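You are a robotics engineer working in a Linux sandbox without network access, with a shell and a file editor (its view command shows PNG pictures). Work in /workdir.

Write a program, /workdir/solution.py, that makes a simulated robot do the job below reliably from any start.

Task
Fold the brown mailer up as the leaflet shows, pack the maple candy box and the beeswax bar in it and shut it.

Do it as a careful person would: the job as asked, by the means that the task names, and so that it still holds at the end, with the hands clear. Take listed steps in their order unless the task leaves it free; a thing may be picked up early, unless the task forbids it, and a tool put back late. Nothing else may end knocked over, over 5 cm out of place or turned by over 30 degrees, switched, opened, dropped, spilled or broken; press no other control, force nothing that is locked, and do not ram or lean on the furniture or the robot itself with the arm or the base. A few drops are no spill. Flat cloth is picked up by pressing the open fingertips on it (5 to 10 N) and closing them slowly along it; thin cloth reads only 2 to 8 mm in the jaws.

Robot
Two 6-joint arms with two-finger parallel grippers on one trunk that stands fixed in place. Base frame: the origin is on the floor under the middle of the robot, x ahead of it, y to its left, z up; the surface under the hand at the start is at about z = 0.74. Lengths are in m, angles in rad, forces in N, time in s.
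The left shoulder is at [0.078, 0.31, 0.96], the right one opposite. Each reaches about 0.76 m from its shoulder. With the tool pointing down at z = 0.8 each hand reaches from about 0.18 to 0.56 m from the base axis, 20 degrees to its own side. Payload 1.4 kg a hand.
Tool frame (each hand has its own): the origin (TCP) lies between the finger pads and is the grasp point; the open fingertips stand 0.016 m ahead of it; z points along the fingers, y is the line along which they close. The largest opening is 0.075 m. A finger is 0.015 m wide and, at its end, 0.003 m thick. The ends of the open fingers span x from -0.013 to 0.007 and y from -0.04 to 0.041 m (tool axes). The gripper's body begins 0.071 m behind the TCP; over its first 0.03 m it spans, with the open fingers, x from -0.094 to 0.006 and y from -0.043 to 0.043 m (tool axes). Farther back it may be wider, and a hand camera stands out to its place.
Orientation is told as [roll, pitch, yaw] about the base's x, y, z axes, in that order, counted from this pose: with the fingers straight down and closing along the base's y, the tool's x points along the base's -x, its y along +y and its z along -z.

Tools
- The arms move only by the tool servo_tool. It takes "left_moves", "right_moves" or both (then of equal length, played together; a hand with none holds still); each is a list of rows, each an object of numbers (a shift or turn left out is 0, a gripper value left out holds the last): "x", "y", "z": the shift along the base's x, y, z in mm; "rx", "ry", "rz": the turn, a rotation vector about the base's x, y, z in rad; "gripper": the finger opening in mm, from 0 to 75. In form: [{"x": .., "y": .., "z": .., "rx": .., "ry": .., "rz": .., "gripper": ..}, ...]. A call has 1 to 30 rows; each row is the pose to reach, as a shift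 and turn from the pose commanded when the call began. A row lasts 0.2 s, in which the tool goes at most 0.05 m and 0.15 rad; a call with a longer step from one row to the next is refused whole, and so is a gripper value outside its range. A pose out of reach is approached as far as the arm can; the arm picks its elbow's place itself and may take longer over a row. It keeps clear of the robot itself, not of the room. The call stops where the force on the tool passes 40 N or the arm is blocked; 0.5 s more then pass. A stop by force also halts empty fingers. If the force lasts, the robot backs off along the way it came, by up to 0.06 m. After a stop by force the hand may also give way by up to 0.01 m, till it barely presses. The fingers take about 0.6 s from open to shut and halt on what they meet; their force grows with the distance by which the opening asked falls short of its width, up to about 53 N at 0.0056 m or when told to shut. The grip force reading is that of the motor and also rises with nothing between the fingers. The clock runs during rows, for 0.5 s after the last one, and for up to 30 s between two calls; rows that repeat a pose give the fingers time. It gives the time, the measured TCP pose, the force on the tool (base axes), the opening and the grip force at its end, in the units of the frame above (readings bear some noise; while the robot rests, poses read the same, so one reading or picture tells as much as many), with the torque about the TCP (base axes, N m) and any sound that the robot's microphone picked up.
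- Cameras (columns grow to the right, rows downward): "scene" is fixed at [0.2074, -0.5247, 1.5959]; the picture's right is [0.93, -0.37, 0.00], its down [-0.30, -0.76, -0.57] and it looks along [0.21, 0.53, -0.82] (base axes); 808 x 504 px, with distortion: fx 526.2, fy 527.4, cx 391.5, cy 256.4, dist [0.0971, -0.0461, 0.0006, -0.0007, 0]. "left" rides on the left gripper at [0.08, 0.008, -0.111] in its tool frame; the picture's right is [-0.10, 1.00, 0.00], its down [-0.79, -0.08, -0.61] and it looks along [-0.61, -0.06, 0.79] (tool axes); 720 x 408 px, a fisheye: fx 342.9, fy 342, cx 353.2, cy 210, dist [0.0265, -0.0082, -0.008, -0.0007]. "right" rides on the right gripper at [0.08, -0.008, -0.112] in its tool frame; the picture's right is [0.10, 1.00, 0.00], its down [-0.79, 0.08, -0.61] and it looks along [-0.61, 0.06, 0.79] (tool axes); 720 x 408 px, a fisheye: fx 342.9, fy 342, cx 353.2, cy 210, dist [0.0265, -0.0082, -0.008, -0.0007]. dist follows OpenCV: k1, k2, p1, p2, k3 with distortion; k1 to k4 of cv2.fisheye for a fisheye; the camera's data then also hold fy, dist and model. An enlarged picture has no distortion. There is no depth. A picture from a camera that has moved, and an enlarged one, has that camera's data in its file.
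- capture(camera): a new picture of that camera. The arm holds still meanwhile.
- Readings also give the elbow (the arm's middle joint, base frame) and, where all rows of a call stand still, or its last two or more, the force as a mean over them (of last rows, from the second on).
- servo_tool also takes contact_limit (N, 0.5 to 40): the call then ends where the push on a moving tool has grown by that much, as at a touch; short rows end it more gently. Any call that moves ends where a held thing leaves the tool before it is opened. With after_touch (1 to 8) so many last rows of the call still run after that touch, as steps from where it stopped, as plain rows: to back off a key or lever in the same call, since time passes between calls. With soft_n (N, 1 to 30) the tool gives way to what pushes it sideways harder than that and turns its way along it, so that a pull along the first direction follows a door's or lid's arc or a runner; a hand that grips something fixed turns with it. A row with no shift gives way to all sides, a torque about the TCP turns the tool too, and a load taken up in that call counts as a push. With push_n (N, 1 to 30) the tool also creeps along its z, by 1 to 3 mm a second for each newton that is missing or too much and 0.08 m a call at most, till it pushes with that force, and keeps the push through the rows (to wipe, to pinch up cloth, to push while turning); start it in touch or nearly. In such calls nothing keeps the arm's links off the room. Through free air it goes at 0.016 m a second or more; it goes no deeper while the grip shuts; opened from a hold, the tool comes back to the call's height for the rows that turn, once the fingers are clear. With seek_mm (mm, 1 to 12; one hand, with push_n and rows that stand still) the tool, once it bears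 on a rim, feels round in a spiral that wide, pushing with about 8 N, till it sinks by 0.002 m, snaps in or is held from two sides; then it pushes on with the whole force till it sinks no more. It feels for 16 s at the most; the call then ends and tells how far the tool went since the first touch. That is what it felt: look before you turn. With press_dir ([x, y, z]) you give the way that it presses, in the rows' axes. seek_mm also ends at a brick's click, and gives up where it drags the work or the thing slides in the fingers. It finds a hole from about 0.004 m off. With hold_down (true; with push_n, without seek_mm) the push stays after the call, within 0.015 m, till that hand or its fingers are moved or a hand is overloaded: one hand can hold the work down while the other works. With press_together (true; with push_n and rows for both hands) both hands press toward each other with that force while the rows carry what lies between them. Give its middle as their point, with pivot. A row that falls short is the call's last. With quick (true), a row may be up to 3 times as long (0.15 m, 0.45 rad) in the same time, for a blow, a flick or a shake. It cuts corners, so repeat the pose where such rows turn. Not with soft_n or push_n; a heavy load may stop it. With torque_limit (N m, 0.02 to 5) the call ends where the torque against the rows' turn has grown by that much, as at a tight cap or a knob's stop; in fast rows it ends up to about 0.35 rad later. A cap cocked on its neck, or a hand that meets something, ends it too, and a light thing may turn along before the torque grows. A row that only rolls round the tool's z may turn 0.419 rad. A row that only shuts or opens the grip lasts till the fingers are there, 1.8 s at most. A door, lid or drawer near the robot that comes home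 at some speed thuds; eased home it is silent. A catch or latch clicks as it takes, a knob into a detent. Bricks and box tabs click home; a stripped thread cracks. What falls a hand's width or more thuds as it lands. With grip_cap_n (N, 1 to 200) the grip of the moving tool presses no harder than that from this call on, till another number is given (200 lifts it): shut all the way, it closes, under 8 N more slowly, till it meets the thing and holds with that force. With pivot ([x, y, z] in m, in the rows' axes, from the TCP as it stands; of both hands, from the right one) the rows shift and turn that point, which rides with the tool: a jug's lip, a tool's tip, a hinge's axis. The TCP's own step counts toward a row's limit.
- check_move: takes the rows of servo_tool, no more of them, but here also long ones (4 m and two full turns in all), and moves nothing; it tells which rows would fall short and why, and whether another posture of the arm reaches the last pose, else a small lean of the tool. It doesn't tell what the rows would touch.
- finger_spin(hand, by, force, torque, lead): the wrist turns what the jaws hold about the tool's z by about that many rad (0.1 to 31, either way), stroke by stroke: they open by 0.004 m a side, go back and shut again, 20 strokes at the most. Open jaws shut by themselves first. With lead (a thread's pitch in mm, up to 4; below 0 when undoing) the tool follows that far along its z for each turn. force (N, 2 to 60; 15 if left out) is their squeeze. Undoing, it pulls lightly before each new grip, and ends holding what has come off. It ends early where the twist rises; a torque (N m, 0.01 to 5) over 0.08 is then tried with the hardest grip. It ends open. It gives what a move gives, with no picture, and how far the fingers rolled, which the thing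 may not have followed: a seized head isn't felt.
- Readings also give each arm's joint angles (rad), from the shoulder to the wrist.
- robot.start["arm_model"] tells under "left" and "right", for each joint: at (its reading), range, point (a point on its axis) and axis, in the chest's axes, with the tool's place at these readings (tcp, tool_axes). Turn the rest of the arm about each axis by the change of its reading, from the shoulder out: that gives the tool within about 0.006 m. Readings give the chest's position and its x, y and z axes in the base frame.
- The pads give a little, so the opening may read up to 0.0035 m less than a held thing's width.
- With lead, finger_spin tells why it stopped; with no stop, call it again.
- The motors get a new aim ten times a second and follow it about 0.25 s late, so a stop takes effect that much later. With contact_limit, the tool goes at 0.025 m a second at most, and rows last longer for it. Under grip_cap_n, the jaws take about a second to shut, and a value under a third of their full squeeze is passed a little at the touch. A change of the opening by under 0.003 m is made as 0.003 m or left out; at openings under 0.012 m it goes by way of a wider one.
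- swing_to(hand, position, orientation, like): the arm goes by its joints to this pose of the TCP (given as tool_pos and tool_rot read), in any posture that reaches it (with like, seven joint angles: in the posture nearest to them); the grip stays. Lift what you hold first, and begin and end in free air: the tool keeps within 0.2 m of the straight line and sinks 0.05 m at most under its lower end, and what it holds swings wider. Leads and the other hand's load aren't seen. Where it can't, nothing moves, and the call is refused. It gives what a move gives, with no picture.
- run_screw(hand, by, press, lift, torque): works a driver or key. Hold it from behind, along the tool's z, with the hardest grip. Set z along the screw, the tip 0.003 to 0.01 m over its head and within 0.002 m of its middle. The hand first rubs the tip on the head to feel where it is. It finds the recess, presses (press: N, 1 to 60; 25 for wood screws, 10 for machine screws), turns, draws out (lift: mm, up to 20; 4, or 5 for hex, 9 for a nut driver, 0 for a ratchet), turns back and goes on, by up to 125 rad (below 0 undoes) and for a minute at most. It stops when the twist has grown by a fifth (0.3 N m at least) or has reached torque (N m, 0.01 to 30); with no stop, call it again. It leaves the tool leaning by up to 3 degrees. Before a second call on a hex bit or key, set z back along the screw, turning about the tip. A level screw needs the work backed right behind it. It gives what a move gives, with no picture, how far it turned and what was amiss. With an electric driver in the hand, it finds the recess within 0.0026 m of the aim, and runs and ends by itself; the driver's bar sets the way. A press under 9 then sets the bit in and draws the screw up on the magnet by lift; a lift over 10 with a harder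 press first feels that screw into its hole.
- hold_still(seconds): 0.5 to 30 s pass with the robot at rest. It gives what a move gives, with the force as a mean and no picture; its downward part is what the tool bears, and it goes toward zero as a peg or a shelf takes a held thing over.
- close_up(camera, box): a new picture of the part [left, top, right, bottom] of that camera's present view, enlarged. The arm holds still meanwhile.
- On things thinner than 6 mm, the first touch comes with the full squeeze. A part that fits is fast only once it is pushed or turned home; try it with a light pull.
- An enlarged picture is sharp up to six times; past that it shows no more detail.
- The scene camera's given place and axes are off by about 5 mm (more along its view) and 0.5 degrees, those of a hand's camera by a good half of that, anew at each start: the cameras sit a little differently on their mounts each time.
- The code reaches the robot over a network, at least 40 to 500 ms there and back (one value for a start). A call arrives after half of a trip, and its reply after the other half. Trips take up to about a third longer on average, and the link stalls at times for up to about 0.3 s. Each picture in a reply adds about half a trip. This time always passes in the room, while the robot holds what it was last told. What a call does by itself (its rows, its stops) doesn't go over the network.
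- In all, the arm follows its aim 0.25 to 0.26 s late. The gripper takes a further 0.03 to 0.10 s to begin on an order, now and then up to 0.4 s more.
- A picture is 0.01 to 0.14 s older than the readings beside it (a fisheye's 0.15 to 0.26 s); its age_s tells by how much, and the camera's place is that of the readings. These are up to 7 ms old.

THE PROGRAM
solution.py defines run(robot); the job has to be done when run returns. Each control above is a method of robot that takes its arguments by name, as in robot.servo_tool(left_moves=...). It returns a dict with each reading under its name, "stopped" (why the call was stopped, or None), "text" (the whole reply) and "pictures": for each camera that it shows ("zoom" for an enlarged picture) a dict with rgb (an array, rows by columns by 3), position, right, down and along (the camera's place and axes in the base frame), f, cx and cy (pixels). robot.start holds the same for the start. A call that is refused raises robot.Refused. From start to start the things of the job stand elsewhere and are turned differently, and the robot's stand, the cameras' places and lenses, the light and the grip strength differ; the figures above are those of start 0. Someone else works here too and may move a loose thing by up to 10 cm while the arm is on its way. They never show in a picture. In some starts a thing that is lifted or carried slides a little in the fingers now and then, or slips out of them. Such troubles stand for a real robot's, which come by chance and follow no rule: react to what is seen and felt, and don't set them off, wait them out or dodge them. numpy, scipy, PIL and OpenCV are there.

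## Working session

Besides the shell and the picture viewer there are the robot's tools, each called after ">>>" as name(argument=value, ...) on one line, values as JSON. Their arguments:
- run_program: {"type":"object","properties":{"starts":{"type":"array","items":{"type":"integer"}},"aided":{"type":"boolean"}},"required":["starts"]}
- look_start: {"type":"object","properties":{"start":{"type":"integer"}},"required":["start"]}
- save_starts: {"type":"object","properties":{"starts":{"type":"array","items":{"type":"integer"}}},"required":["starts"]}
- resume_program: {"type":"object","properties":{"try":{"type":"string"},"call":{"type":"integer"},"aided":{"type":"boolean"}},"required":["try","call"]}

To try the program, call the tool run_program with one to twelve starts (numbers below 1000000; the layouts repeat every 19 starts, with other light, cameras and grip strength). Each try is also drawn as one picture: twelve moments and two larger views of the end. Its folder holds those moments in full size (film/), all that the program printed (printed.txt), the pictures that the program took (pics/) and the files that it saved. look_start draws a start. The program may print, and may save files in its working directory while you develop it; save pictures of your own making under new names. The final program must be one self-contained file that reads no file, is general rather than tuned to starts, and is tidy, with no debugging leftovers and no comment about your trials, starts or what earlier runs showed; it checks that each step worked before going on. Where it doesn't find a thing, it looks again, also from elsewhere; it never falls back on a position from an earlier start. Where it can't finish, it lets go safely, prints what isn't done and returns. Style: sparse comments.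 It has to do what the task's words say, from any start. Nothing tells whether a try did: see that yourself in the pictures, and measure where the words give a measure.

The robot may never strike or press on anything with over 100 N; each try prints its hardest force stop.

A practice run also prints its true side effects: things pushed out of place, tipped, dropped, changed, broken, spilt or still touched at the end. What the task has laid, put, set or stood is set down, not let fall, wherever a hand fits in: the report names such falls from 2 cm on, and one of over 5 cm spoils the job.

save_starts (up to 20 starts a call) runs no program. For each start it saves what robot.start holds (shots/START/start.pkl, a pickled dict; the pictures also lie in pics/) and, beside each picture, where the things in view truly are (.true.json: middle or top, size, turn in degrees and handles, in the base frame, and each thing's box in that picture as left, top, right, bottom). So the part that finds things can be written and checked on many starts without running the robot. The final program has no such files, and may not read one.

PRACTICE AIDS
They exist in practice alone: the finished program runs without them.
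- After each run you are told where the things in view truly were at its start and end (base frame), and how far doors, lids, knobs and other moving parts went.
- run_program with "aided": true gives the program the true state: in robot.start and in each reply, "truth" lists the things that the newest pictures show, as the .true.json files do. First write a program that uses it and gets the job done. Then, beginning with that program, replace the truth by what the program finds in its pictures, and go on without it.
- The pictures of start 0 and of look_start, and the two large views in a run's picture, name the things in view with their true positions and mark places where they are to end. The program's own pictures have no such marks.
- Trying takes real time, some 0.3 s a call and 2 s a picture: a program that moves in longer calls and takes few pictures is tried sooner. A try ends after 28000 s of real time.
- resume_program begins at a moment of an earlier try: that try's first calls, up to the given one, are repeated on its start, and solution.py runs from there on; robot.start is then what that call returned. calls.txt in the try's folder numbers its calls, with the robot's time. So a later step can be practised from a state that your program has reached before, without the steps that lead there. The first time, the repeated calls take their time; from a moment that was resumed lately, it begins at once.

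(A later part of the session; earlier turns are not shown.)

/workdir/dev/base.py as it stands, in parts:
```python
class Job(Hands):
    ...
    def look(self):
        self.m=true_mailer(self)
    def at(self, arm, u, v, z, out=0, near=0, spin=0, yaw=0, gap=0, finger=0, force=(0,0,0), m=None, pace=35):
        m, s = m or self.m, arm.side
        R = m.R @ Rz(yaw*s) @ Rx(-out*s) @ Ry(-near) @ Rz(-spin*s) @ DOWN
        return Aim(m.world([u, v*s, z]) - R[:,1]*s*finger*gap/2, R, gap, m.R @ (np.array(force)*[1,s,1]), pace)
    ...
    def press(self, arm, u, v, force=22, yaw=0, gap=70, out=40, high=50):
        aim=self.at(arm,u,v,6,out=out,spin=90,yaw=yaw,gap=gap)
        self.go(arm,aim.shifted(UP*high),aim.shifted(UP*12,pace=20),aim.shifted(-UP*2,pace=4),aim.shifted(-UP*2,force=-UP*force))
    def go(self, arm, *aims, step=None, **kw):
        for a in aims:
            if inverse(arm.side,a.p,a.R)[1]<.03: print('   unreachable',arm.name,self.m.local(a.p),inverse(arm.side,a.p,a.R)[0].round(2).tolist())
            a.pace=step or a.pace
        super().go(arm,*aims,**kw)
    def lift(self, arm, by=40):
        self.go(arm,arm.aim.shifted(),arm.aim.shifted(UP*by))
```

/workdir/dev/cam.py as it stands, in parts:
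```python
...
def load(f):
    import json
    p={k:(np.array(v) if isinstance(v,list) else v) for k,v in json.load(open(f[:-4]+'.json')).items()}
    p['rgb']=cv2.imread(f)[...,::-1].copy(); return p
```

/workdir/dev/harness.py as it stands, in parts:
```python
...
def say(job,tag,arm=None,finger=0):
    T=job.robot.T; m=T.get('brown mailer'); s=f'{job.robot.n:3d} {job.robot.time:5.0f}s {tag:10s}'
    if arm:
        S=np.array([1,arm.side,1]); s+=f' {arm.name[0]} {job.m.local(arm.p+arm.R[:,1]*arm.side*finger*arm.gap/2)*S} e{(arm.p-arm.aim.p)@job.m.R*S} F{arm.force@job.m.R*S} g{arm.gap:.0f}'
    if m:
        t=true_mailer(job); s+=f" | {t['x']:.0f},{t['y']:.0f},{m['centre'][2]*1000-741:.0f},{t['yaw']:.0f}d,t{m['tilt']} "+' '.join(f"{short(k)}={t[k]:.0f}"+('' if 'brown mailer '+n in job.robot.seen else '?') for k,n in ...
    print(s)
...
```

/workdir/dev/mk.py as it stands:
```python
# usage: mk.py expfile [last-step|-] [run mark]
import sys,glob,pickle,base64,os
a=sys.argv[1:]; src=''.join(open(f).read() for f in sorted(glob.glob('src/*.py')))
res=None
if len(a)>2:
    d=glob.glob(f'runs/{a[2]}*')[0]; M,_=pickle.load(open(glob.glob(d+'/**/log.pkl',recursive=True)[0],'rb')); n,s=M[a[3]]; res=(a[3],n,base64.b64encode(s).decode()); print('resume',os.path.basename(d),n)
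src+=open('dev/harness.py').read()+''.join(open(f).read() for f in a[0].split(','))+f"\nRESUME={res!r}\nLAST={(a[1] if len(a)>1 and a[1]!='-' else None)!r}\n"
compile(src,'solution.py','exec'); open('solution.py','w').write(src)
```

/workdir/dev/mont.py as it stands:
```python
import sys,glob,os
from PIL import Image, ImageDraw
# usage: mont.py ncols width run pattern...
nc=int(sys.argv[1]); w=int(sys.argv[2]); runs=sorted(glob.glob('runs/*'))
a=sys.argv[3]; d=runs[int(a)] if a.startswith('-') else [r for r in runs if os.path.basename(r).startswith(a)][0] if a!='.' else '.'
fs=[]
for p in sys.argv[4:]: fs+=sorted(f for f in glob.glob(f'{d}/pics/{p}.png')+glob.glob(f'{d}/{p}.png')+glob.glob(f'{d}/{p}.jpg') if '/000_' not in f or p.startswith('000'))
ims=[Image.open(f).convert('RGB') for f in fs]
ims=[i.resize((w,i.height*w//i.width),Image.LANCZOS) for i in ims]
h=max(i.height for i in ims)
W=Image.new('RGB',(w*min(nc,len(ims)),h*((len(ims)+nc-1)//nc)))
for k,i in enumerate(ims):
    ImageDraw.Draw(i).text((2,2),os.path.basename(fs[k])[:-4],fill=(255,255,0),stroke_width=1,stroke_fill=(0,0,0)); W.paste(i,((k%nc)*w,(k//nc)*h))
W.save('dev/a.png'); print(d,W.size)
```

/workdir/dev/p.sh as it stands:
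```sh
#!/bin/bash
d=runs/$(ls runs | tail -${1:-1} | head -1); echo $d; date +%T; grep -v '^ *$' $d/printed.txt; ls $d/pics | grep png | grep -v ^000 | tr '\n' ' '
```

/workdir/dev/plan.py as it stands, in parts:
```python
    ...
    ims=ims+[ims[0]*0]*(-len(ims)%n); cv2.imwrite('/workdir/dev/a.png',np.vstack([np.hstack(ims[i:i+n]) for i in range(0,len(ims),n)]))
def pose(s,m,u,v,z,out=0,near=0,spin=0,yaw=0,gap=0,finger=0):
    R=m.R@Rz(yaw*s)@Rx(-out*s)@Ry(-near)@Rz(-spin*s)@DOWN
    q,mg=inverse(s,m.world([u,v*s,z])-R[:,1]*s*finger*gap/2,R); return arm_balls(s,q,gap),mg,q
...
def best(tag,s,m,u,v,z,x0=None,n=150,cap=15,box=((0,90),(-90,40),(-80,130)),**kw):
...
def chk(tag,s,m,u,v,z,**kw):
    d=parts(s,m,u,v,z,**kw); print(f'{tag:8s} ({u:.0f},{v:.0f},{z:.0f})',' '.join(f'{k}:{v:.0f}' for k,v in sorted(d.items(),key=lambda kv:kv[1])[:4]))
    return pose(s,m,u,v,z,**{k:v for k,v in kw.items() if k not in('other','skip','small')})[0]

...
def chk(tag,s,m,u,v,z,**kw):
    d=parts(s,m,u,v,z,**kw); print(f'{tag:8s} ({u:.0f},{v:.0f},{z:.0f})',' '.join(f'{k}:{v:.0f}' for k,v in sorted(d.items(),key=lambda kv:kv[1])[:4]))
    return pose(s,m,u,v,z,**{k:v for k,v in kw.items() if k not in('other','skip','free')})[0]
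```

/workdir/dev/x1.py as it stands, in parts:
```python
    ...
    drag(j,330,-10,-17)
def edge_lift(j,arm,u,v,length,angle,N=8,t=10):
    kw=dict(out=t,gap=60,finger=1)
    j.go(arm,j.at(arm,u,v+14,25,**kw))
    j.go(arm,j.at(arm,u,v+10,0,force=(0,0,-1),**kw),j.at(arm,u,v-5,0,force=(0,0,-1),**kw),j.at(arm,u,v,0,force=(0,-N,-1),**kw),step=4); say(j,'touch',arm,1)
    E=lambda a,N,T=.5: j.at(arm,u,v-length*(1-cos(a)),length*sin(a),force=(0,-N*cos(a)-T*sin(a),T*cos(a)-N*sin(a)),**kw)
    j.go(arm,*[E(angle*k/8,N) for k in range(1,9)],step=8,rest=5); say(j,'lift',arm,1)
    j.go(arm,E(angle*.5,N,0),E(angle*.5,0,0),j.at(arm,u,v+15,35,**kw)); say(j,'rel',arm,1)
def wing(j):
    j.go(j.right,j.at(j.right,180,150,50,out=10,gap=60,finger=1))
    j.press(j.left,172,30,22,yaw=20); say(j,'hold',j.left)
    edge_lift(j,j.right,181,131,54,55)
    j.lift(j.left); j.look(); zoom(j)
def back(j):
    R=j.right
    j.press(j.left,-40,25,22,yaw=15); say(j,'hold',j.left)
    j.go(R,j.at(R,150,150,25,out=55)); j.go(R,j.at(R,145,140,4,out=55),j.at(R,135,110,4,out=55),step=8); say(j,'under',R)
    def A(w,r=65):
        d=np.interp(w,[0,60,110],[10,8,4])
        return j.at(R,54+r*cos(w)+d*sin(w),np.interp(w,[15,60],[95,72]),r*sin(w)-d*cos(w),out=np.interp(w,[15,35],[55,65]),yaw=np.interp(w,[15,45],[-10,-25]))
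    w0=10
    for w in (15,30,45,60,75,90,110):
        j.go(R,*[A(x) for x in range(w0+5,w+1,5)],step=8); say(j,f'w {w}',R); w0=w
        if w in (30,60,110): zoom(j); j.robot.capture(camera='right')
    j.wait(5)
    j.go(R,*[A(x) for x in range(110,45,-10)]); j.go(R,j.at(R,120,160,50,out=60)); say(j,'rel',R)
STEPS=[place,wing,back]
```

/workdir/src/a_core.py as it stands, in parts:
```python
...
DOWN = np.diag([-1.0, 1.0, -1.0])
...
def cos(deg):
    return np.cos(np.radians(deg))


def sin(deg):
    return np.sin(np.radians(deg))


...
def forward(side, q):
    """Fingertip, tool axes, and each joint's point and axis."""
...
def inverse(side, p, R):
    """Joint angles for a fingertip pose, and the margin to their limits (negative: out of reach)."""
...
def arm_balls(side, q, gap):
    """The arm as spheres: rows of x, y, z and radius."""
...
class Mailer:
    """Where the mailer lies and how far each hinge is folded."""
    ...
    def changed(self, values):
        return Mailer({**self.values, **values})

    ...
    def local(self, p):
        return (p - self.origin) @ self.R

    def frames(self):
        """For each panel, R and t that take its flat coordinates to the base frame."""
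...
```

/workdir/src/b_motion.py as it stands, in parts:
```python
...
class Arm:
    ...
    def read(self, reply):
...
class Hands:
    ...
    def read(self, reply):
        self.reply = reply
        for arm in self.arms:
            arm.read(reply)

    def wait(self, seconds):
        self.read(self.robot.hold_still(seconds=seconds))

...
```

```bash
cd /workdir && sed -i 's/def pose(s,m,u,v,z,out=0,near=0,spin=0,yaw=0,gap=0,finger=0):/def pose(s,m,u,v,z,out=0,near=0,spin=0,yaw=0,gap=0,finger=0,roll=0):/; s/R=m.R@Rz(yaw\*s)@Rx(-out\*s)/R=m.R@Ry(-roll)@Rz(yaw*s)@Rx(-out*s)/' dev/plan.py && sed -i 's/m=None, pace=35):/m=None, pace=35, roll=0):/; s/R = m.R @ Rz(yaw\*s)/R = m.R @ Ry(-roll) @ Rz(yaw*s)/' dev/base.py
cat > dev/t.py <<'E'
exec(open('dev/plan.py').read())
for X,Y,yaw in ((280,0,0),(280,0,-15),(335,0,-15)):
  m0=Mailer(dict(x=X,y=Y,yaw=yaw)); print(X,yaw)
  H=chk('hold',1,m0,-15,60,3,out=40,spin=90,gap=70,yaw=10)
  for w,roll in ((0,0),(30,20),(60,40),(80,55)):
    m=m0.changed({'back':w,('wing',-1):20}); r=115; d=3
    chk(f'w{w}',-1,m,54+r*cos(w)+d*sin(w),85,r*sin(w)-d*cos(w)+3,out=65,roll=roll,gap=60,finger=1,other=H)
print('closed')
for X,Y,yaw in ((280,0,-15),(375,0,0),(375,0,-15)):
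  m0=Mailer(dict(x=X,y=Y,yaw=yaw)); print(X,yaw)
  H=chk('hold',1,m0,0,165,3,out=40,spin=90,gap=70,yaw=0)
  for w in (30,50,70,90,110,135,160)[:5 if X<300 else 9]:
    m=m0.changed({'back':w,('wing',-1):15}); r=60; d=np.interp(w,[0,90,160],[4,8,5])
    x=best(f'w{w}',-1,m,54+r*cos(w)+d*sin(w),70,r*sin(w)-d*cos(w),x0=[np.interp(w,[90,160],[65,20]),-20,0],n=0,other=H,cap=5)
E
time python3 dev/t.py
```

```text
280 0
hold     (-15,60,3) base:7 plate:9 table:10 body/innerL:25
w0       (169,85,0) wingR:-1 table:0 body/wingR:7 body/table:10
w30      (155,85,58) wingR:-1 body/wingR:6 mg:38 plate:55
w60      (114,85,101) wingR:1 body/wingR:5 plate:30 mg:46
w80      (77,85,116) wingR:1 body/wingR:5 plate:14 mg:19
280 -15
hold     (-15,60,3) base:7 table:10 plate:17 body/innerL:25
w0       (169,85,0) wingR:-1 table:0 body/wingR:7 body/table:10
w30      (155,85,58) wingR:-1 body/wingR:6 plate:28 mg:51
w60      (114,85,101) wingR:1 plate:5 body/wingR:5 mg:18
w80      (77,85,116) plate:-8 mg:-6 wingR:1 body/wingR:5
335 -15
hold     (-15,60,3) base:7 table:10 body/innerL:25 body/table:27
w0       (169,85,0) wingR:-1 table:0 body/wingR:7 body/table:10
w30      (155,85,58) wingR:-1 body/wingR:6 mg:50 plate:56
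w60      (114,85,101) wingR:1 body/wingR:5 plate:32 mg:41
w80      (77,85,116) wingR:1 body/wingR:5 mg:15 plate:16
closed
280 -15
hold     (0,165,3) innerL:7 table:10 body/table:27 mg:32
w30      (109,70,25) out 69 yaw -20 spin 17 | wingR:-14 body/wingR:-12 body/table:5 table:13
w50      (97,70,42) out 77 yaw -36 spin -2 | body/wingR:1 wingR:4 body/table:4 mg:11
w70      (81,70,54) out 74 yaw -39 spin -5 | back:8 mg:15 body/table:16 table:24
w90      (62,70,60) out 70 yaw -45 spin -6 | wingR:12 mg:15 body/table:28 table:36
w110     (40,70,59) out 59 yaw -46 spin 0 | lid:12 plate:36 mg:46 body/wingR:50
375 0
hold     (0,165,3) innerL:7 table:10 body/table:27 body/innerL:44
w30      (109,70,25) out 72 yaw -12 spin 19 | wingR:-14 body/wingR:-12 mg:-1 body/table:3
w50      (97,70,42) out 56 yaw 3 spin -18 | body/wingR:-15 wingR:-10 body/table:19 table:27
w70      (81,70,54) out 72 yaw -14 spin -11 | back:2 body/wingR:8 mg:9 body/table:13
w90      (62,70,60) out 65 yaw -20 spin 3 | wingR:6 mg:14 body/wingR:21 body/table:44
w110     (40,70,59) out 48 yaw -30 spin -3 | back:9 mg:15 body/wingR:39 body/table:63
w135     (16,70,47) out 32 yaw -37 spin 1 | back:12 mg:34 body/back earR:51 table:55
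w160     (-1,70,25) out 12 yaw -25 spin 2 | lid:13 table:37 plate:48 body/back earR:56
375 -15
hold     (0,165,3) innerL:7 table:10 mg:25 body/table:27
w30      (109,70,25) out 69 yaw -20 spin 17 | wingR:-14 body/wingR:-12 body/table:5 table:13
w50      (97,70,42) out 80 yaw -25 spin 0 | body/wingR:-1 body/table:2 back:2 mg:6
w70      (81,70,54) out 72 yaw -30 spin -8 | wingR:6 mg:15 body/table:15 body/wingR:19
w90      (62,70,60) out 67 yaw -35 spin -6 | back:10 mg:15 body/table:33 body/wingR:37
w110     (40,70,59) out 58 yaw -44 spin 0 | wingR:12 mg:15 body/wingR:48 body/table:52
w135     (16,70,47) out 32 yaw -37 spin 1 | back:12 body/back earR:51 plate:53 table:55
w160     (-1,70,25) out 12 yaw -25 spin 2 | lid:13 plate:31 table:37 body/back earR:56
real	0m4.768s
user	0m4.849s
sys	0m0.088s
```

```bash
cd /workdir && python3 - <<'E'
s=open('dev/x1.py').read()
s=s[:s.index('def edge_lift')]+'''def wing(j):
    R=j.right; kw=dict(out=10,gap=60,finger=1); u,v,N=181,131,8
    j.go(R,j.at(R,180,150,50,**kw))
    j.press(j.left,178,30,22,yaw=20); say(j,'hold',j.left)
    j.go(R,j.at(R,u,v+14,25,**kw))
    j.go(R,j.at(R,u,v+10,0,force=(0,0,-1),**kw),j.at(R,u,v-5,0,force=(0,0,-1),**kw),j.at(R,u,v,0,force=(0,-N,-1),**kw),step=4); say(j,'touch',R,1)
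    j.go(R,j.at(R,u,v-1,10,force=(0,-N,0),**kw),j.at(R,u,v-4,22,force=(0,-N,-1),**kw),j.at(R,u,v-16,32,force=(0,-N/2,-1),**kw),j.at(R,u,v-30,32,**kw),step=5); say(j,'lift',R,1)
    j.go(R,j.at(R,u,90,20,out=25,gap=30,finger=1)); say(j,'in',R,1)
    j.lift(j.left); say(j,'lifted'); j.look()
    j.press(j.left,-10,65,22,yaw=10); say(j,'hold',j.left); j.look()
    def W(w,l,gap,a=55,d=30):
        m=j.m.changed({'back':w,'lid':l-w,('wing',-1):a}); Rm,t=m.frames()['wing',-1]; p=j.m.local(Rm@[175,-77-d,1.4]+t)
        return j.at(R,p[0],-p[1],p[2],out=90-a,roll=l,gap=gap)
    j.go(R,W(0,0,12,d=33),W(0,0,0),rest=3); say(j,'pinch',R); j.robot.capture(camera='right')
    w0=0
    for w in (30,50,70,90,110):
        j.go(R,*[W(x,min(x,40),0) for x in range(w0+10,w+1,10)],step=12); say(j,f'w {w}',R); w0=w
        if w in (70,110): j.robot.capture(camera='left')
    j.wait(5)
    j.go(R,*[W(x,35,0) for x in (95,80,65)],W(65,35,30),W(65,35,30,d=80)); say(j,'rel',R); j.robot.capture(camera='left')
STEPS=[place,wing]
'''
open('dev/x1.py','w').write(s)
s=open('dev/mont.py').read().replace("+glob.glob(f'{d}/{p}.png')+glob.glob(f'{d}/{p}.jpg')","+(glob.glob(f'{d}/{p}.png')+glob.glob(f'{d}/{p}.jpg') if p!='*' else [])")
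open('dev/mont.py','w').write(s)
E
python3 dev/mk.py dev/base.py,dev/x1.py - 025 place
```

```text
resume 025_start4 3
```

>>> resume_program(try="025_start4", call=3, aided=true)

```text
start 4: the program ran to its end; ended at 59 s after 20 calls; force stops 0; side effects: gift box is still touched; picture: runs/026_start4/film.png
truly, at the start (base frame, m): brown mailer middle [0.419, 0.02, 0.741], turned -72.0 degrees; maple candy box middle [0.542, 0.26, 0.749], turned -105.0 degrees; brown mailer inside top [0.423, 0.021, 0.743], turned -72.0 degrees; beeswax bar middle [0.485, -0.336, 0.748], turned 107.0 degrees; brown mailer right front ear middle [0.372, -0.109, 0.741], turned to -0.0 degrees (shut 90.0, open 0.0); brown mailer front wall middle [0.338, -0.006, 0.741], turned to 0.0 degrees (shut 90.0, open 0.0); brown mailer right outer wall middle [0.455, -0.094, 0.741], turned to -0.0 degrees (shut 90.0, open 0.0); brown mailer right wall top middle [0.466, -0.128, 0.741], turned to 0.0 degrees (shut 90.0, open 0.0); brown mailer right inner wall middle [0.476, -0.16, 0.741], turned to 0.0 degrees (shut 90.0, open 0.0); brown mailer left front ear middle [0.306, 0.098, 0.741], turned to -0.0 degrees (shut 90.0, open 0.0); brown mailer right back ear middle [0.532, -0.058, 0.741], turned to 0.0 degrees (shut 90.0, open 0.0); brown mailer back wall middle [0.5, 0.046, 0.741], turned to -0.0 degrees (shut 90.0, open 0.0); brown mailer left outer wall middle [0.382, 0.134, 0.741], turned to -0.0 degrees (shut 90.0, open 0.0); brown mailer left inner wall middle [0.361, 0.2, 0.741], turned to 0.0 degrees (shut 90.0, open 0.0); brown mailer left wall top middle [0.372, 0.167, 0.741], turned to 0.0 degrees (shut 90.0, open 0.0); brown mailer right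 lid wing middle [0.611, -0.024, 0.741], turned to 0.0 degrees (shut 90.0, open 0.0)
truly, at the end (base frame, m): brown mailer middle [0.326, -0.004, 0.741], turned -110.0 degrees; maple candy box middle [0.542, 0.26, 0.749], turned -105.0 degrees; brown mailer inside top [0.329, -0.005, 0.743], turned -110.0 degrees; beeswax bar middle [0.485, -0.336, 0.748], turned 107.0 degrees; brown mailer left outer wall middle [0.367, 0.109, 0.741], turned to 0.0 degrees (shut 90.0, open 0.0); brown mailer left wall top middle [0.378, 0.142, 0.742], turned to 0.2 degrees (shut 90.0, open 0.0); brown mailer left front ear middle [0.284, 0.127, 0.742], turned to 0.0 degrees (shut 90.0, open 0.0); brown mailer left back ear middle [0.442, 0.07, 0.742], turned to 0.0 degrees (shut 90.0, open 0.0); brown mailer front wall middle [0.246, 0.025, 0.742], turned to 0.0 degrees (shut 90.0, open 0.0); brown mailer left inner wall middle [0.39, 0.174, 0.742], turned to -0.0 degrees (shut 90.0, open 0.0); brown mailer back wall middle [0.406, -0.033, 0.741], turned to -0.0 degrees (shut 90.0, open 0.0); brown mailer right back ear middle [0.368, -0.135, 0.742], turned to 0.0 degrees (shut 90.0, open 0.0); brown mailer left lid wing middle [0.519, 0.033, 0.742], turned to 0.1 degrees (shut 90.0, open 0.0); brown mailer right lid wing middle [0.451, -0.155, 0.746], turned to 10.4 degrees (shut 90.0, open 0.0); brown mailer right outer wall middle [0.285, -0.117, 0.741], turned to -0.0 degrees (shut 90.0, open 0.0); brown mailer right wall top middle [0.273, -0.149, 0.742], turned to 0.3 degrees (shut 90.0, open 0.0)
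truly, parts that move: brown mailer right front ear turns from 90 (shut) to 0 (open) degrees: -0 at the start, -0 to -0 on the way, 0 at the end; brown mailer front wall turns from 90 (shut) to 0 (open) degrees: 0 at the start, 0 to 0 on the way, 0 at the end; brown mailer right outer wall turns from 90 (shut) to 0 (open) degrees: -0 at the start, -0 to -0 on the way, -0 at the end; brown mailer right wall top turns from 90 (shut) to 0 (open) degrees: 0 at the start, 0 to 0.3 on the way, 0.3 at the end; brown mailer right inner wall turns from 90 (shut) to 0 (open) degrees: 0 at the start, 0 to 0 on the way, 0 at the end; brown mailer left front ear turns from 90 (shut) to 0 (open) degrees: -0 at the start, -0 to -0 on the way, 0 at the end; brown mailer right back ear turns from 90 (shut) to 0 (open) degrees: 0 at the start, 0 to 0 on the way, 0 at the end; brown mailer back wall turns from 90 (shut) to 0 (open) degrees: -0 at the start, -0 to -0 on the way, -0 at the end
```

```bash
cd /workdir && dev/p.sh; python3 dev/mont.py 2 600 -1 '*'
```

```text
runs/026_start4
09:43:46
  5    27s hold       l [170.   31.   -6.5] e[ -8.    1.  -10.5] F[ 3.   1.9 23.3] g69 | 326,-4,1,-20d,t0 
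  7    31s touch      r [180.5 134.2  -1. ] e[-0.4  2.9 -1.4] F[2.  6.5 2. ] g60 | 326,-4,1,-20d,t0 
  8    34s lift       r [179.7 104.5  33.7] e[-1.4  3.6  1.1] F[-2.2  1.3  0.6] g60 | 326,-4,1,-20d,t0 Rw=10
  9    36s in         r [176.7  96.7  14.3] e[-4.2  6.6 -6.2] F[ 1.6 -1.   0.2] g30 | 326,-4,1,-20d,t0 Rw=10
 10    38s lifted     | 326,-4,1,-20d,t0 Rw=10
 11    42s hold       l [-19.7  66.9  -1. ] e[-9.7  1.9 -5. ] F[ 2.   0.9 22.6] g70 | 326,-4,0,-20d,t0 Rw=10
 12    44s pinch      r [170.9  96.7  20.5] e[-4.1  2.5 -5.5] F[-1.3  0.8  0.2] g0 | 326,-4,0,-20d,t0 Rw=10
 14    46s w 30       r [140.   96.   80.6] e[-6.5  1.8 -2.5] F[ 1.3  0.1 -0.3] g0 | 326,-4,0,-20d,t0 Rw=10
 15    48s w 50       r [123.3  96.3 106.9] e[0.2 2.1 1.2] F[ 1.1 -1.5 -0.6] g0 | 326,-4,0,-20d,t0 Rw=10
 16    48s w 70       r [107.7  93.3 120. ] e[ 3.6 -0.9  3.3] F[ 1.3 -0.4 -1.1] g0 | 326,-4,0,-20d,t0 Rw=10
 18    50s w 90       r [ 83.1  93.6 122.9] e[ 0.5 -0.6  2.3] F[ 1.7 -0.7 -0.8] g0 | 326,-4,0,-20d,t0 Rw=10
 19    51s w 110      r [ 60.5  94.7 116.7] e[-0.5  0.5 -0. ] F[ 1.8 -0.1  0.4] g0 | 326,-4,0,-20d,t0 Rw=10
 22    59s rel        r [ 94.5 114.  156.5] e[ 4.  -8.9 11. ] F[ 1.3 -2.  -0.2] g30 | 326,-4,0,-20d,t0 Rw=10
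 23    59s MARK wing  | 326,-4,0,-20d,t0 Rw=10
real 58
019_right.png 024_left.png 027_left.png 031_left.png runs/026_start4 (1200, 680)
```

View /workdir/dev/a.png

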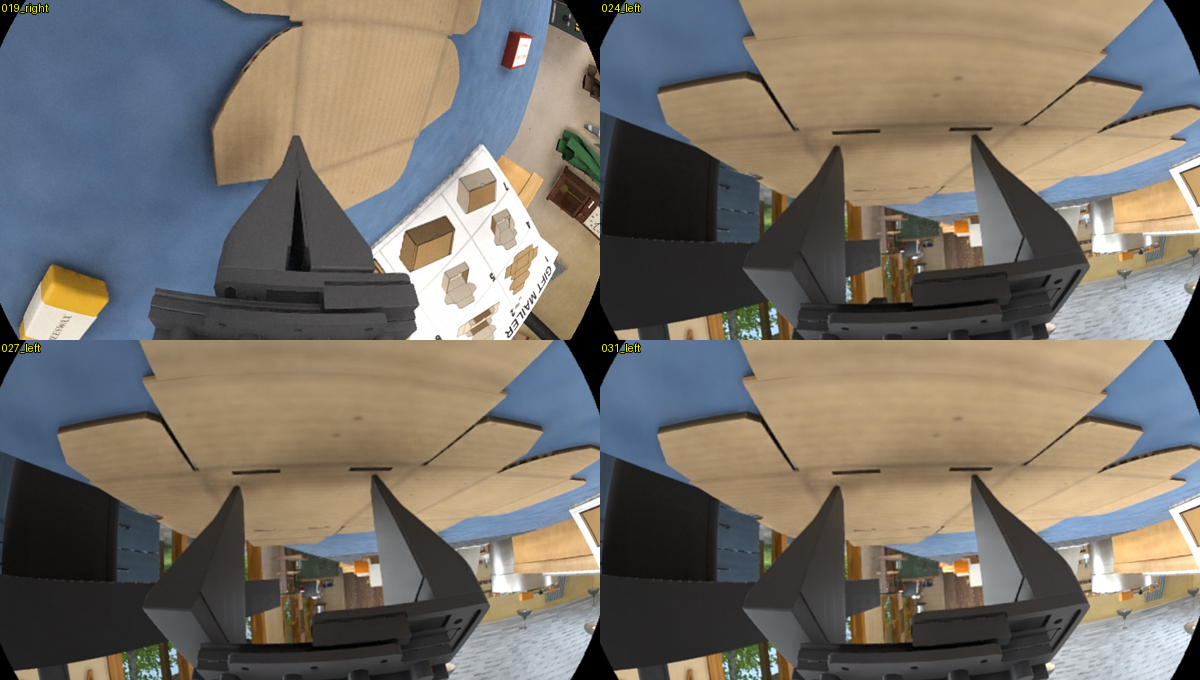

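```bash
cd /workdir && python3 - <<'E'
s=open('dev/x1.py').read()
s=s[:s.index('def wing')]+'''def edge_lift(j,arm,u,v,length,angle,N=7,t=10):
    kw=dict(out=t,gap=60,finger=1)
    j.go(arm,j.at(arm,u,v+14,25,**kw))
    j.go(arm,j.at(arm,u,v+10,0,force=(0,0,-1),**kw),j.at(arm,u,v-5,0,force=(0,0,-1),**kw),j.at(arm,u,v,0,force=(0,-N,-1),**kw),step=4); say(j,'touch',arm,1)
    E=lambda a,N,T=.5: j.at(arm,u,v-length*(1-cos(a)),length*sin(a),force=(0,-N*cos(a*.75)-T*sin(a),T*cos(a)-N*sin(a*.75)),**kw)
    j.go(arm,*[E(angle*k/8,N) for k in range(1,9)],step=8,rest=5); say(j,'lift',arm,1)
    j.go(arm,E(angle*.5,N,0),E(angle*.5,0,0),j.at(arm,u,v+15,45,**kw)); say(j,'rel',arm,1)
def wing(j):
    R=j.right
    j.go(R,j.at(R,180,150,50,out=10,gap=60,finger=1))
    j.press(j.left,178,30,22,yaw=20); say(j,'hold',j.left)
    edge_lift(j,R,181,131,54,65)
    j.lift(j.left); j.look()
    j.press(j.left,-10,65,22,yaw=10); say(j,'hold',j.left); j.look()
def lid_up(j):
    R=j.right
    j.go(R,j.at(R,175,145,20,out=30,gap=50,finger=1),j.at(R,175,140,5,out=40,gap=50,finger=1,pace=10),j.at(R,175,110,8,out=45,gap=50,finger=1,pace=10)); say(j,'in',R,1)
    def W(w,l,gap,a=45,d=30):
        m=j.m.changed({'back':w,'lid':l-w,('wing',-1):a}); Rm,t=m.frames()['wing',-1]; p=j.m.local(Rm@[175,-77-d,1.4]+t)
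        return j.at(R,p[0],-p[1],p[2],out=90-a,roll=l,gap=gap)
    j.go(R,W(0,0,14),W(0,0,0),rest=3); say(j,'pinch',R); j.robot.capture(camera='right')
    w0=0
    for w in (30,50,70,90,110):
        j.go(R,*[W(x,min(x,40),0) for x in range(w0+10,w+1,10)],step=12); say(j,f'w {w}',R); w0=w
        if w in (70,110): j.robot.capture(camera='left')
    j.wait(5)
    j.go(R,*[W(x,35,0) for x in (95,80,65)],W(65,35,30),W(65,35,30,d=80)); say(j,'rel',R); j.robot.capture(camera='left')
STEPS=[place,wing,lid_up]
'''
open('dev/x1.py','w').write(s)
E
python3 dev/mk.py dev/base.py,dev/x1.py - 025 place
```

```text
resume 025_start4 3
```

>>> resume_program(try="025_start4", call=3, aided=true)

```text
start 4: the program ran to its end; ended at 62 s after 21 calls; force stops 0; side effects: gift box is still touched; picture: runs/027_start4/film.png
truly, at the start (base frame, m): brown mailer middle [0.419, 0.02, 0.741], turned -72.0 degrees; maple candy box middle [0.542, 0.26, 0.749], turned -105.0 degrees; brown mailer inside top [0.423, 0.021, 0.743], turned -72.0 degrees; beeswax bar middle [0.485, -0.336, 0.748], turned 107.0 degrees; brown mailer right front ear middle [0.372, -0.109, 0.741], turned to -0.0 degrees (shut 90.0, open 0.0); brown mailer front wall middle [0.338, -0.006, 0.741], turned to 0.0 degrees (shut 90.0, open 0.0); brown mailer right outer wall middle [0.455, -0.094, 0.741], turned to -0.0 degrees (shut 90.0, open 0.0); brown mailer right wall top middle [0.466, -0.128, 0.741], turned to 0.0 degrees (shut 90.0, open 0.0); brown mailer right inner wall middle [0.476, -0.16, 0.741], turned to 0.0 degrees (shut 90.0, open 0.0); brown mailer left front ear middle [0.306, 0.098, 0.741], turned to -0.0 degrees (shut 90.0, open 0.0); brown mailer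 right back ear middle [0.532, -0.058, 0.741], turned to 0.0 degrees (shut 90.0, open 0.0); brown mailer back wall middle [0.5, 0.046, 0.741], turned to -0.0 degrees (shut 90.0, open 0.0); brown mailer left outer wall middle [0.382, 0.134, 0.741], turned to -0.0 degrees (shut 90.0, open 0.0); brown mailer left inner wall middle [0.361, 0.2, 0.741], turned to 0.0 degrees (shut 90.0, open 0.0); brown mailer left wall top middle [0.372, 0.167, 0.741], turned to 0.0 degrees (shut 90.0, open 0.0); brown mailer right lid wing middle [0.611, -0.024, 0.741], turned to 0.0 degrees (shut 90.0, open 0.0)
truly, at the end (base frame, m): brown mailer middle [0.317, -0.004, 0.741], turned -114.0 degrees; maple candy box middle [0.542, 0.26, 0.749], turned -105.0 degrees; brown mailer inside top [0.32, -0.006, 0.743], turned -114.0 degrees; beeswax bar middle [0.485, -0.336, 0.748], turned 107.0 degrees; brown mailer left outer wall middle [0.366, 0.106, 0.742], turned to 0.6 degrees (shut 90.0, open 0.0); brown mailer left wall top middle [0.38, 0.137, 0.742], turned to 0.2 degrees (shut 90.0, open 0.0); brown mailer left front ear middle [0.284, 0.129, 0.743], turned to 1.1 degrees (shut 90.0, open 0.0); brown mailer left back ear middle [0.436, 0.062, 0.753], turned to -0.3 degrees (shut 90.0, open 0.0); brown mailer left inner wall middle [0.394, 0.169, 0.743], turned to -0.0 degrees (shut 90.0, open 0.0); brown mailer right lid wing middle [0.421, -0.157, 0.794], turned to 27.9 degrees (shut 90.0, open 0.0); brown mailer front wall middle [0.239, 0.03, 0.742], turned to 1.2 degrees (shut 90.0, open 0.0); brown mailer back wall middle [0.393, -0.038, 0.753], turned to 21.8 degrees (shut 90.0, open 0.0); brown mailer right back ear middle [0.348, -0.137, 0.753], turned to 0.0 degrees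 (shut 90.0, open 0.0); brown mailer left lid wing middle [0.505, 0.022, 0.784], turned to 0.1 degrees (shut 90.0, open 0.0); brown mailer lid middle [0.464, -0.07, 0.784], turned to -0.3 degrees (shut 90.0, open 0.0); brown mailer right outer wall middle [0.268, -0.114, 0.742], turned to 0.5 degrees (shut 90.0, open 0.0)
truly, parts that move: brown mailer right front ear turns from 90 (shut) to 0 (open) degrees: -0 at the start, -0 to -0 on the way, 0 at the end; brown mailer front wall turns from 90 (shut) to 0 (open) degrees: 0 at the start, 0 to 1.5 on the way, 1.2 at the end; brown mailer right outer wall turns from 90 (shut) to 0 (open) degrees: -0 at the start, -0 to 0.5 on the way, 0.5 at the end; brown mailer right wall top turns from 90 (shut) to 0 (open) degrees: 0 at the start, 0 to 0.3 on the way, 0.3 at the end; brown mailer right inner wall turns from 90 (shut) to 0 (open) degrees: 0 at the start, 0 to 0 on the way, 0 at the end; brown mailer left front ear turns from 90 (shut) to 0 (open) degrees: -0 at the start, -0 to 3.6 on the way, 1.1 at the end; brown mailer right back ear turns from 90 (shut) to 0 (open) degrees: 0 at the start, 0 to 0 on the way, 0 at the end; brown mailer back wall turns from 90 (shut) to 0 (open) degrees: -0 at the start, -0 to 54.3 on the way, 21.8 at the end
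```

```bash
cd /workdir && dev/p.sh; python3 dev/mont.py 2 500 -1 '*'
```

```text
runs/027_start4
09:46:32
  5    27s hold       l [169.8  29.7  -6.6] e[ -8.2  -0.3 -10.6] F[ 2.7  1.6 22.3] g69 | 326,-4,1,-20d,t0 
  7    31s touch      r [179.3 134.7  -1. ] e[-1.5  3.5 -1.5] F[1.6 4.5 1.9] g60 | 326,-4,1,-20d,t0 
  8    34s lift       r [179.3 109.9  43.3] e[-1.6  9.8 -6.7] F[-1.5  6.5  5. ] g60 | 326,-4,1,-20d,t0 Rw=58
  9    36s rel        r [176.6 148.1  41.7] e[-4.2  2.1 -3.5] F[ 0.9 -1.2  1. ] g60 | 326,-4,1,-20d,t0 Rw=28
 11    43s hold       l [-18.7  67.2  -1.3] e[-8.7  2.2 -5.3] F[ 1.5  0.2 22.4] g69 | 326,-4,0,-20d,t0 Rw=28
 11    43s MARK wing  | 326,-4,0,-20d,t0 Rw=28
 12    45s in         r [171.9 113.3   7.1] e[-3.1  2.8 -1.1] F[0.1 0.3 2. ] g50 | 326,-4,0,-20d,t0 Rw=30
 13    47s pinch      r [172.4 101.3  19.4] e[-2.6  3.1 -3.2] F[0.5 0.6 1.1] g2 | 326,-4,0,-20d,t0 back=2 Rw=46
 15    49s w 30       r [146.1 102.6  73.7] e[-2.1  4.3 -6.5] F[ 1.8 -0.8 -3.7] g2 | 324,-4,1,-21d,t0 back=26 lid=3 Rw=46
 16    50s w 50       r [126.9 104.1  95.5] e[ 1.6  5.9 -7.7] F[ 2.3 -1.2 -4.1] g2 | 322,-4,2,-22d,t1 back=39 Rw=46
 17    51s w 70       r [113.8 107.7 107.8] e[ 7.5  9.5 -6.3] F[ 3.1  0.9 -3.9] g2 | 318,-5,6,-24d,t4 back=42 Lfe=3 Lo=4 Rw=43
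 19    53s w 90       r [102.2 109.7 116.2] e[17.4 11.5 -1.8] F[ 5.9 -0.7 -4.2] g2 | 315,-5,8,-26d,t4 back=48 lid=-5 Lfe=4 Lo=4 Rw=43
 20    54s w 110      r [ 91.3 111.  119.2] e[28.2 12.8  5. ] F[ 7.   1.2 -3.2] g2 | 314,-5,6,-26d,t3 back=54 lid=-8 Lfe=3 Lo=4 Rw=45
 23    62s rel        r [100.6 130.1 144.8] e[ 4.9 -3.4  6.7] F[-0.3 -1.2  0.3] g30 | 317,-4,0,-24d,t0 back=22 Rw=28
 24    62s MARK lid_up | 317,-4,0,-24d,t0 back=22 Rw=28
real 73
020_right.png 025_left.png 028_left.png 032_left.png runs/027_start4 (1000, 566)
```

View /workdir/dev/a.png

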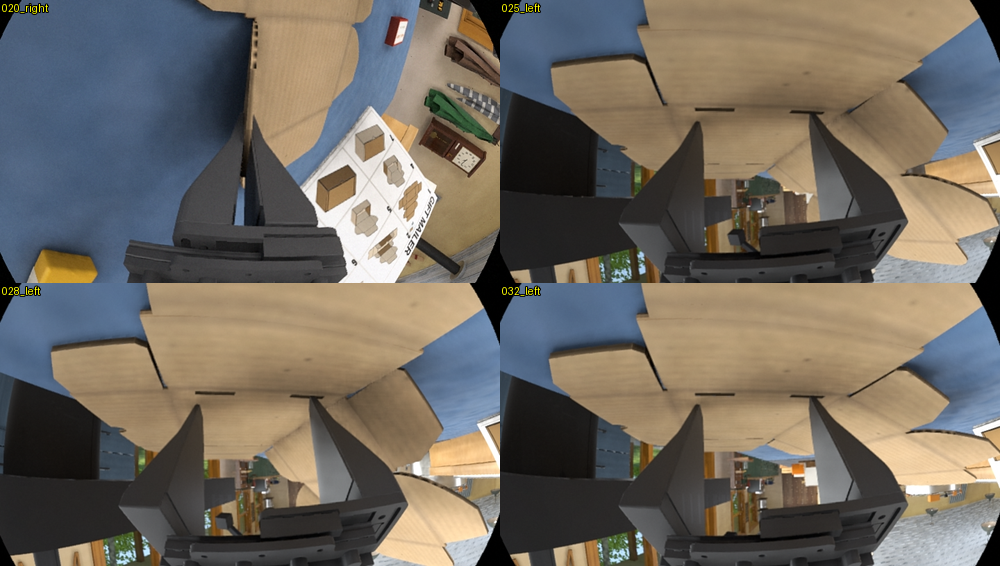

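```bash
cd /workdir && python3 - <<'E'
s=open('dev/x1.py').read()
s=s[:s.index('def lid_up')]+'''def lid_up(j):
    R=j.right
    j.lift(j.left,15); j.press(j.left,-10,25,25,yaw=10,high=15); say(j,'hold',j.left); j.look()
    j.go(R,j.at(R,175,145,20,out=30,gap=50,finger=1),j.at(R,175,140,5,out=40,gap=50,finger=1,pace=10),j.at(R,175,110,8,out=45,gap=50,finger=1,pace=10)); say(j,'in',R,1)
    def W(w,gap,a=45,d=30):
        m=j.m.changed({'back':w,('wing',-1):a}); Rm,t=m.frames()['wing',-1]; p=j.m.local(Rm@[175,-77-d,1.4]+t)
        return j.at(R,p[0],-p[1],p[2],out=90-a,roll=w,gap=gap)
    j.go(R,W(0,14),W(0,0),rest=3); say(j,'pinch',R)
    w0=0
    for w in (20,40,60,70):
        j.go(R,*[W(x,0) for x in range(w0+10,w+1,10)],step=12); say(j,f'w {w}',R); w0=w
    j.wait(4)
    j.go(R,W(55,0),W(40,0),W(40,30),W(40,30,d=90)); say(j,'rel',R)
def back(j):
    R=j.right; j.look()
    def A(w,v=70,r=60):
        d=np.interp(w,[0,90,160],[4,8,5]); W=[30,50,70,90,110,135,160]
        return j.at(R,54+r*cos(w)+d*sin(w),v,r*sin(w)-d*cos(w),out=np.interp(w,W,[65,75,72,67,58,32,12]),yaw=np.interp(w,W,[-20,-25,-30,-35,-40,-37,-25]))
    j.go(R,j.at(R,120,170,60,out=65,yaw=-10),A(25,160),A(25)); say(j,'under',R)
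    for v in (70,150):
        w0=30
        for w in (50,70,90,100):
            j.go(R,*[A(x,v) for x in range(w0+10,w+1,10)],step=8); say(j,f'w {w}',R); w0=w
        if v==70: j.robot.capture(camera='right'); j.wait(5)
        j.go(R,*[A(x,v) for x in range(90,20,-20)],A(30,150)); say(j,'rel',R)
STEPS=[place,wing,lid_up,back]
'''
open('dev/x1.py','w').write(s)
E
python3 dev/mk.py dev/base.py,dev/x1.py - 027 wing
```

```text
resume 027_start4 11
```

>>> resume_program(try="027_start4", call=11, aided=true)

```text
start 4: the program ran to its end; ended at 84 s after 19 calls; force stops 0; side effects: gift box is still touched; picture: runs/028_start4/film.png
truly, at the start (base frame, m): brown mailer middle [0.419, 0.02, 0.741], turned -72.0 degrees; maple candy box middle [0.542, 0.26, 0.749], turned -105.0 degrees; brown mailer inside top [0.423, 0.021, 0.743], turned -72.0 degrees; beeswax bar middle [0.485, -0.336, 0.748], turned 107.0 degrees; brown mailer right front ear middle [0.372, -0.109, 0.741], turned to -0.0 degrees (shut 90.0, open 0.0); brown mailer front wall middle [0.338, -0.006, 0.741], turned to 0.0 degrees (shut 90.0, open 0.0); brown mailer right outer wall middle [0.455, -0.094, 0.741], turned to -0.0 degrees (shut 90.0, open 0.0); brown mailer right wall top middle [0.466, -0.128, 0.741], turned to 0.0 degrees (shut 90.0, open 0.0); brown mailer right inner wall middle [0.476, -0.16, 0.741], turned to 0.0 degrees (shut 90.0, open 0.0); brown mailer left front ear middle [0.306, 0.098, 0.741], turned to -0.0 degrees (shut 90.0, open 0.0); brown mailer right back ear middle [0.532, -0.058, 0.741], turned to 0.0 degrees (shut 90.0, open 0.0); brown mailer back wall middle [0.5, 0.046, 0.741], turned to -0.0 degrees (shut 90.0,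 open 0.0); brown mailer left outer wall middle [0.382, 0.134, 0.741], turned to -0.0 degrees (shut 90.0, open 0.0); brown mailer left inner wall middle [0.361, 0.2, 0.741], turned to 0.0 degrees (shut 90.0, open 0.0); brown mailer left wall top middle [0.372, 0.167, 0.741], turned to 0.0 degrees (shut 90.0, open 0.0); brown mailer right lid wing middle [0.611, -0.024, 0.741], turned to 0.0 degrees (shut 90.0, open 0.0)
truly, at the end (base frame, m): brown mailer middle [0.325, -0.004, 0.741], turned -110.0 degrees; maple candy box middle [0.542, 0.26, 0.749], turned -105.0 degrees; brown mailer inside top [0.329, -0.005, 0.743], turned -110.0 degrees; beeswax bar middle [0.485, -0.336, 0.748], turned 107.0 degrees; brown mailer right back ear middle [0.361, -0.132, 0.761], turned to 0.3 degrees (shut 90.0, open 0.0); brown mailer right lid wing middle [0.42, -0.142, 0.824], turned to 28.4 degrees (shut 90.0, open 0.0); brown mailer left outer wall middle [0.366, 0.109, 0.742], turned to 0.0 degrees (shut 90.0, open 0.0); brown mailer back wall middle [0.399, -0.03, 0.762], turned to 39.9 degrees (shut 90.0, open 0.0); brown mailer front wall middle [0.245, 0.025, 0.742], turned to 0.0 degrees (shut 90.0, open 0.0); brown mailer left back ear middle [0.435, 0.072, 0.761], turned to 0.0 degrees (shut 90.0, open 0.0); brown mailer left front ear middle [0.284, 0.127, 0.742], turned to 0.0 degrees (shut 90.0, open 0.0); brown mailer left wall top middle [0.378, 0.142, 0.742], turned to 0.2 degrees (shut 90.0, open 0.0); brown mailer right wall top middle [0.273, -0.149, 0.742], turned to 0.3 degrees (shut 90.0, open 0.0); brown mailer right inner wall middle [0.261, -0.181, 0.742], turned to 0.0 degrees (shut 90.0, open 0.0); brown mailer right outer wall middle [0.285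, -0.117, 0.742], turned to 0.0 degrees (shut 90.0, open 0.0); brown mailer left inner wall middle [0.39, 0.174, 0.742], turned to -0.0 degrees (shut 90.0, open 0.0)
truly, parts that move: brown mailer right front ear turns from 90 (shut) to 0 (open) degrees: -0 at the start, -0 to -0 on the way, 0 at the end; brown mailer front wall turns from 90 (shut) to 0 (open) degrees: 0 at the start, 0 to 0 on the way, 0 at the end; brown mailer right outer wall turns from 90 (shut) to 0 (open) degrees: -0 at the start, -0 to -0 on the way, 0 at the end; brown mailer right wall top turns from 90 (shut) to 0 (open) degrees: 0 at the start, 0 to 0.3 on the way, 0.3 at the end; brown mailer right inner wall turns from 90 (shut) to 0 (open) degrees: 0 at the start, 0 to 0 on the way, 0 at the end; brown mailer left front ear turns from 90 (shut) to 0 (open) degrees: -0 at the start, -0 to -0 on the way, 0 at the end; brown mailer right back ear turns from 90 (shut) to 0 (open) degrees: 0 at the start, 0 to 0.3 on the way, 0.3 at the end; brown mailer back wall turns from 90 (shut) to 0 (open) degrees: -0 at the start, -0 to 79.5 on the way, 39.9 at the end
```

```bash
cd /workdir && dev/p.sh; python3 dev/mont.py 2 600 -1 '*'; head -14 runs/027*/calls.txt | cut -c1-100
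```

```text
runs/028_start4
09:49:57
 13    48s hold       l [-20.9  28.6  -3.8] e[-10.9   3.6  -7.8] F[ 2.3  1.7 26.1] g70 | 326,-4,0,-20d,t0 Rw=28
 14    50s in         r [170.1 114.9   3.6] e[-4.6  4.5 -4.6] F[-1.7  0.3  0.9] g50 | 326,-4,0,-20d,t0 Rw=28
 15    53s pinch      r [173.  100.8  18.3] e[-2.   2.6 -4.3] F[0.6 0.2 1.6] g2 | 326,-4,0,-20d,t0 back=2 Rw=45
 16    54s w 20       r [159.4  99.1  57.3] e[-1.   0.9 -5.4] F[ 1.7 -2.6 -3.2] g2 | 326,-4,0,-20d,t0 back=19 lid=3 Rw=46
 17    56s w 40       r [133.3  99.2  92.1] e[ 0.3  1.  -3.3] F[ 2.7 -2.2 -3.7] g2 | 326,-4,0,-20d,t0 back=38 lid=2 Rw=46
 18    57s w 60       r [ 97.  100.1 115.9] e[ 0.8  1.9 -0.9] F[ 3.  -2.3 -0.5] g2 | 326,-4,0,-20d,t0 back=58 lid=3 Rw=46
   unreachable right [ 75.5 -98.2 122.4] [0.53, 0.24, 3.02, -1.45, 1.63, 0.27]
 19    58s w 70       r [ 78.4 100.4 121.8] e[ 3.   2.2 -0.6] F[ 2.3 -0.7  0.4] g2 | 326,-4,0,-20d,t0 back=64 lid=7 Rw=46
 21    66s rel        r [110.8 135.6 136.7] e[ 5.1 -5.1  8.8] F[ 0.8 -1.3  0.1] g30 | 326,-4,0,-20d,t0 back=30 Rw=28
 21    66s MARK lid_up | 326,-4,0,-20d,t0 back=30 Rw=28
 22    69s under      r [101.5  73.2  15.2] e[-9.1  3.2 -5.5] F[-0.6  1.1 -1.4] g0 | 326,-4,0,-20d,t0 back=30 Rw=41
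 23    70s w 50       r [99.9 69.3 35.6] e[ 2.6 -0.7 -6.4] F[-0.9 -1.7 -0.2] g0 | 326,-4,0,-20d,t0 back=41 Rw=28
 24    72s w 70       r [89.4 69.4 48.2] e[ 8.2 -0.6 -5.7] F[ 2.1 -0.1 -3.7] g0 | 326,-4,0,-20d,t0 back=53 Rw=28
 25    73s w 90       r [73.2 69.2 56.8] e[11.2 -0.8 -3.2] F[ 4.8  0.2 -0.9] g0 | 326,-4,0,-20d,t0 back=70 Rw=28
 26    74s w 100      r [64.  68.1 58. ] e[12.9 -1.9 -2.4] F[ 4.  -0.3 -0.6] g0 | 326,-4,0,-20d,t0 back=79 Rw=28
 29    82s rel        r [116.  148.6  24.4] e[ 7.4 -1.4 -1. ] F[-1.7 -0.9  1.3] g0 | 325,-4,0,-20d,t0 back=40 Rw=28
   !! 30 ['the right forearm leant on something, up to 11 N', 'stopped in row 4 (right hand): the arm was blocked; the commanded pose is now the measured one']
Traceback (most recent call last):
  File "solution.py", line 364, in run
    f(job); mark(job,f.__name__)
    ~^^^^^
  File "solution.py", line 446, in back
    j.go(R,*[A(x,v) for x in range(w0+10,w+1,10)],step=8); say(j,f'w {w}',R); w0=w
    ~~~~^^^^^^^^^^^^^^^^^^^^^^^^^^^^^^^^^^^^^^^^^^^^^^^^^
  File "solution.py", line 391, in go
    super().go(arm,*aims,**kw)
    ~~~~~~~~~~^^^^^^^^^^^^^^^^
  File "solution.py", line 278, in go
    self.move({arm: aims}, **options)
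    ~~~~~~~~~^^^^^^^^^^^^^^^^^^^^^^^^
  File "solution.py", line 303, in move
    raise Trouble('an arm was stopped')
<run_path>.Trouble: an arm was stopped
 30    84s failed     | 325,-4,0,-20d,t0 back=40 Rw=28
real 75
039_right.png runs/028_start4 (600, 340)
1 6.7 s servo_tool
2 11.9 s servo_tool
3 17.5 s servo_tool
4 21.7 s servo_tool
5 27.3 s servo_tool
6 28.1 s servo_tool
7 31.3 s servo_tool
8 34.5 s servo_tool
9 36.0 s servo_tool
10 38.4 s servo_tool
11 42.6 s servo_tool
12 44.8 s servo_tool
13 47.1 s servo_tool
14 47.2 s capture
```

```bash
cd /workdir && cat > dev/t.py <<'E'
exec(open('dev/plan.py').read())
M,log=pickle.load(open('runs/028_start4/log.pkl','rb'))
for n,name,r in log[-3:]:
    q=np.array(r['right_joint angles']); R=Rotation.from_euler('xyz', r['right_tool_rot']).as_matrix() @ DOWN
    q=inverse(-1,np.array(r['right_tool_pos'])*1000+R[:,2]*16,R)[0]+np.radians([0.31,-0.03,0.95,0.71,1.94,-4.02]); B=arm_balls(-1,q,0)
    print(q.round(2).tolist(),forward(-1,q)[2][3:].round().tolist()); print((np.hypot(np.maximum(B[:,0]-180,0),np.maximum(np.abs(B[:,2]-868)-25,0))-B[:,3])[-14:])
m0=Mailer(dict(x=362,y=0,yaw=0))
H=chk('hold',1,m0.changed({'back':140}),10,148,3,out=45,spin=90,gap=70,yaw=0)
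for w in (30,50,70,90,110,135,160):
    m=m0.changed({'back':w,('wing',-1):40}); r=75; d=np.interp(w,[0,90,160],[4,6,3])
    x=best(f'w{w}',-1,m,54+r*cos(w)+d*sin(w),62,r*sin(w)-d*cos(w),x0=[np.interp(w,[90,160],[65,20]),-20,0],n=0,other=H,cap=5)
E
python3 dev/t.py
```

```text
[0.17, 0.87, 1.7, 0.75, 0.5, -0.25] [[459.0, -230.0, 958.0], [446.0, -232.0, 885.0], [446.0, -232.0, 885.0]]
[262.4 286.7  78.4 102.3 126.9 154.9 185.4 217.5 200.4 200.2 205.1 214.7 228.6 246.2]
[-0.13, 0.95, 1.78, 0.66, 0.45, -0.28] [[444.0, -352.0, 912.0], [426.0, -350.0, 841.0], [426.0, -350.0, 841.0]]
[241.5 265.7  73.   94.5 117.7 145.2 175.5 207.6 185.  182.5 185.6 194.1 207.2 224.5]
[-0.14, 1.09, 1.6, 1.09, 0.36, -0.67] [[471.0, -357.0, 890.0], [428.0, -351.0, 830.0], [428.0, -351.0, 830.0]]
[241.  262.8  63.9  81.2 102.5 129.2 159.1 190.9 182.6 187.4 197.3 211.8 230.1 251.5]
hold     (10,148,3) innerL:6 table:9 body/table:14 body/wingL:18
w30      (121,62,33) out 57 yaw -15 spin 12 | wingR:-12 body/wingR:-12 mg:1 body/table:31
w50      (106,62,54) out 80 yaw -11 spin -2 | wingR:-3 mg:5 body/wingR:9 body/table:11
w70      (85,62,69) out 74 yaw -16 spin -21 | lid:0 mg:9 body/table:14 body/back earR:16
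w90      (60,62,75) out 60 yaw -24 spin -13 | lid:4 mg:13 body/wingR:27 body/table:51
w110     (33,62,72) out 48 yaw -34 spin -7 | lid:7 mg:15 body/wingR:37 body/table:73
w135     (4,62,56) out 35 yaw -44 spin 0 | lid:10 mg:28 body/lid:52 arm:63
w160     (-15,62,28) out 10 yaw -27 spin 3 | lid:11 plate:35 table:40 arm:54
```

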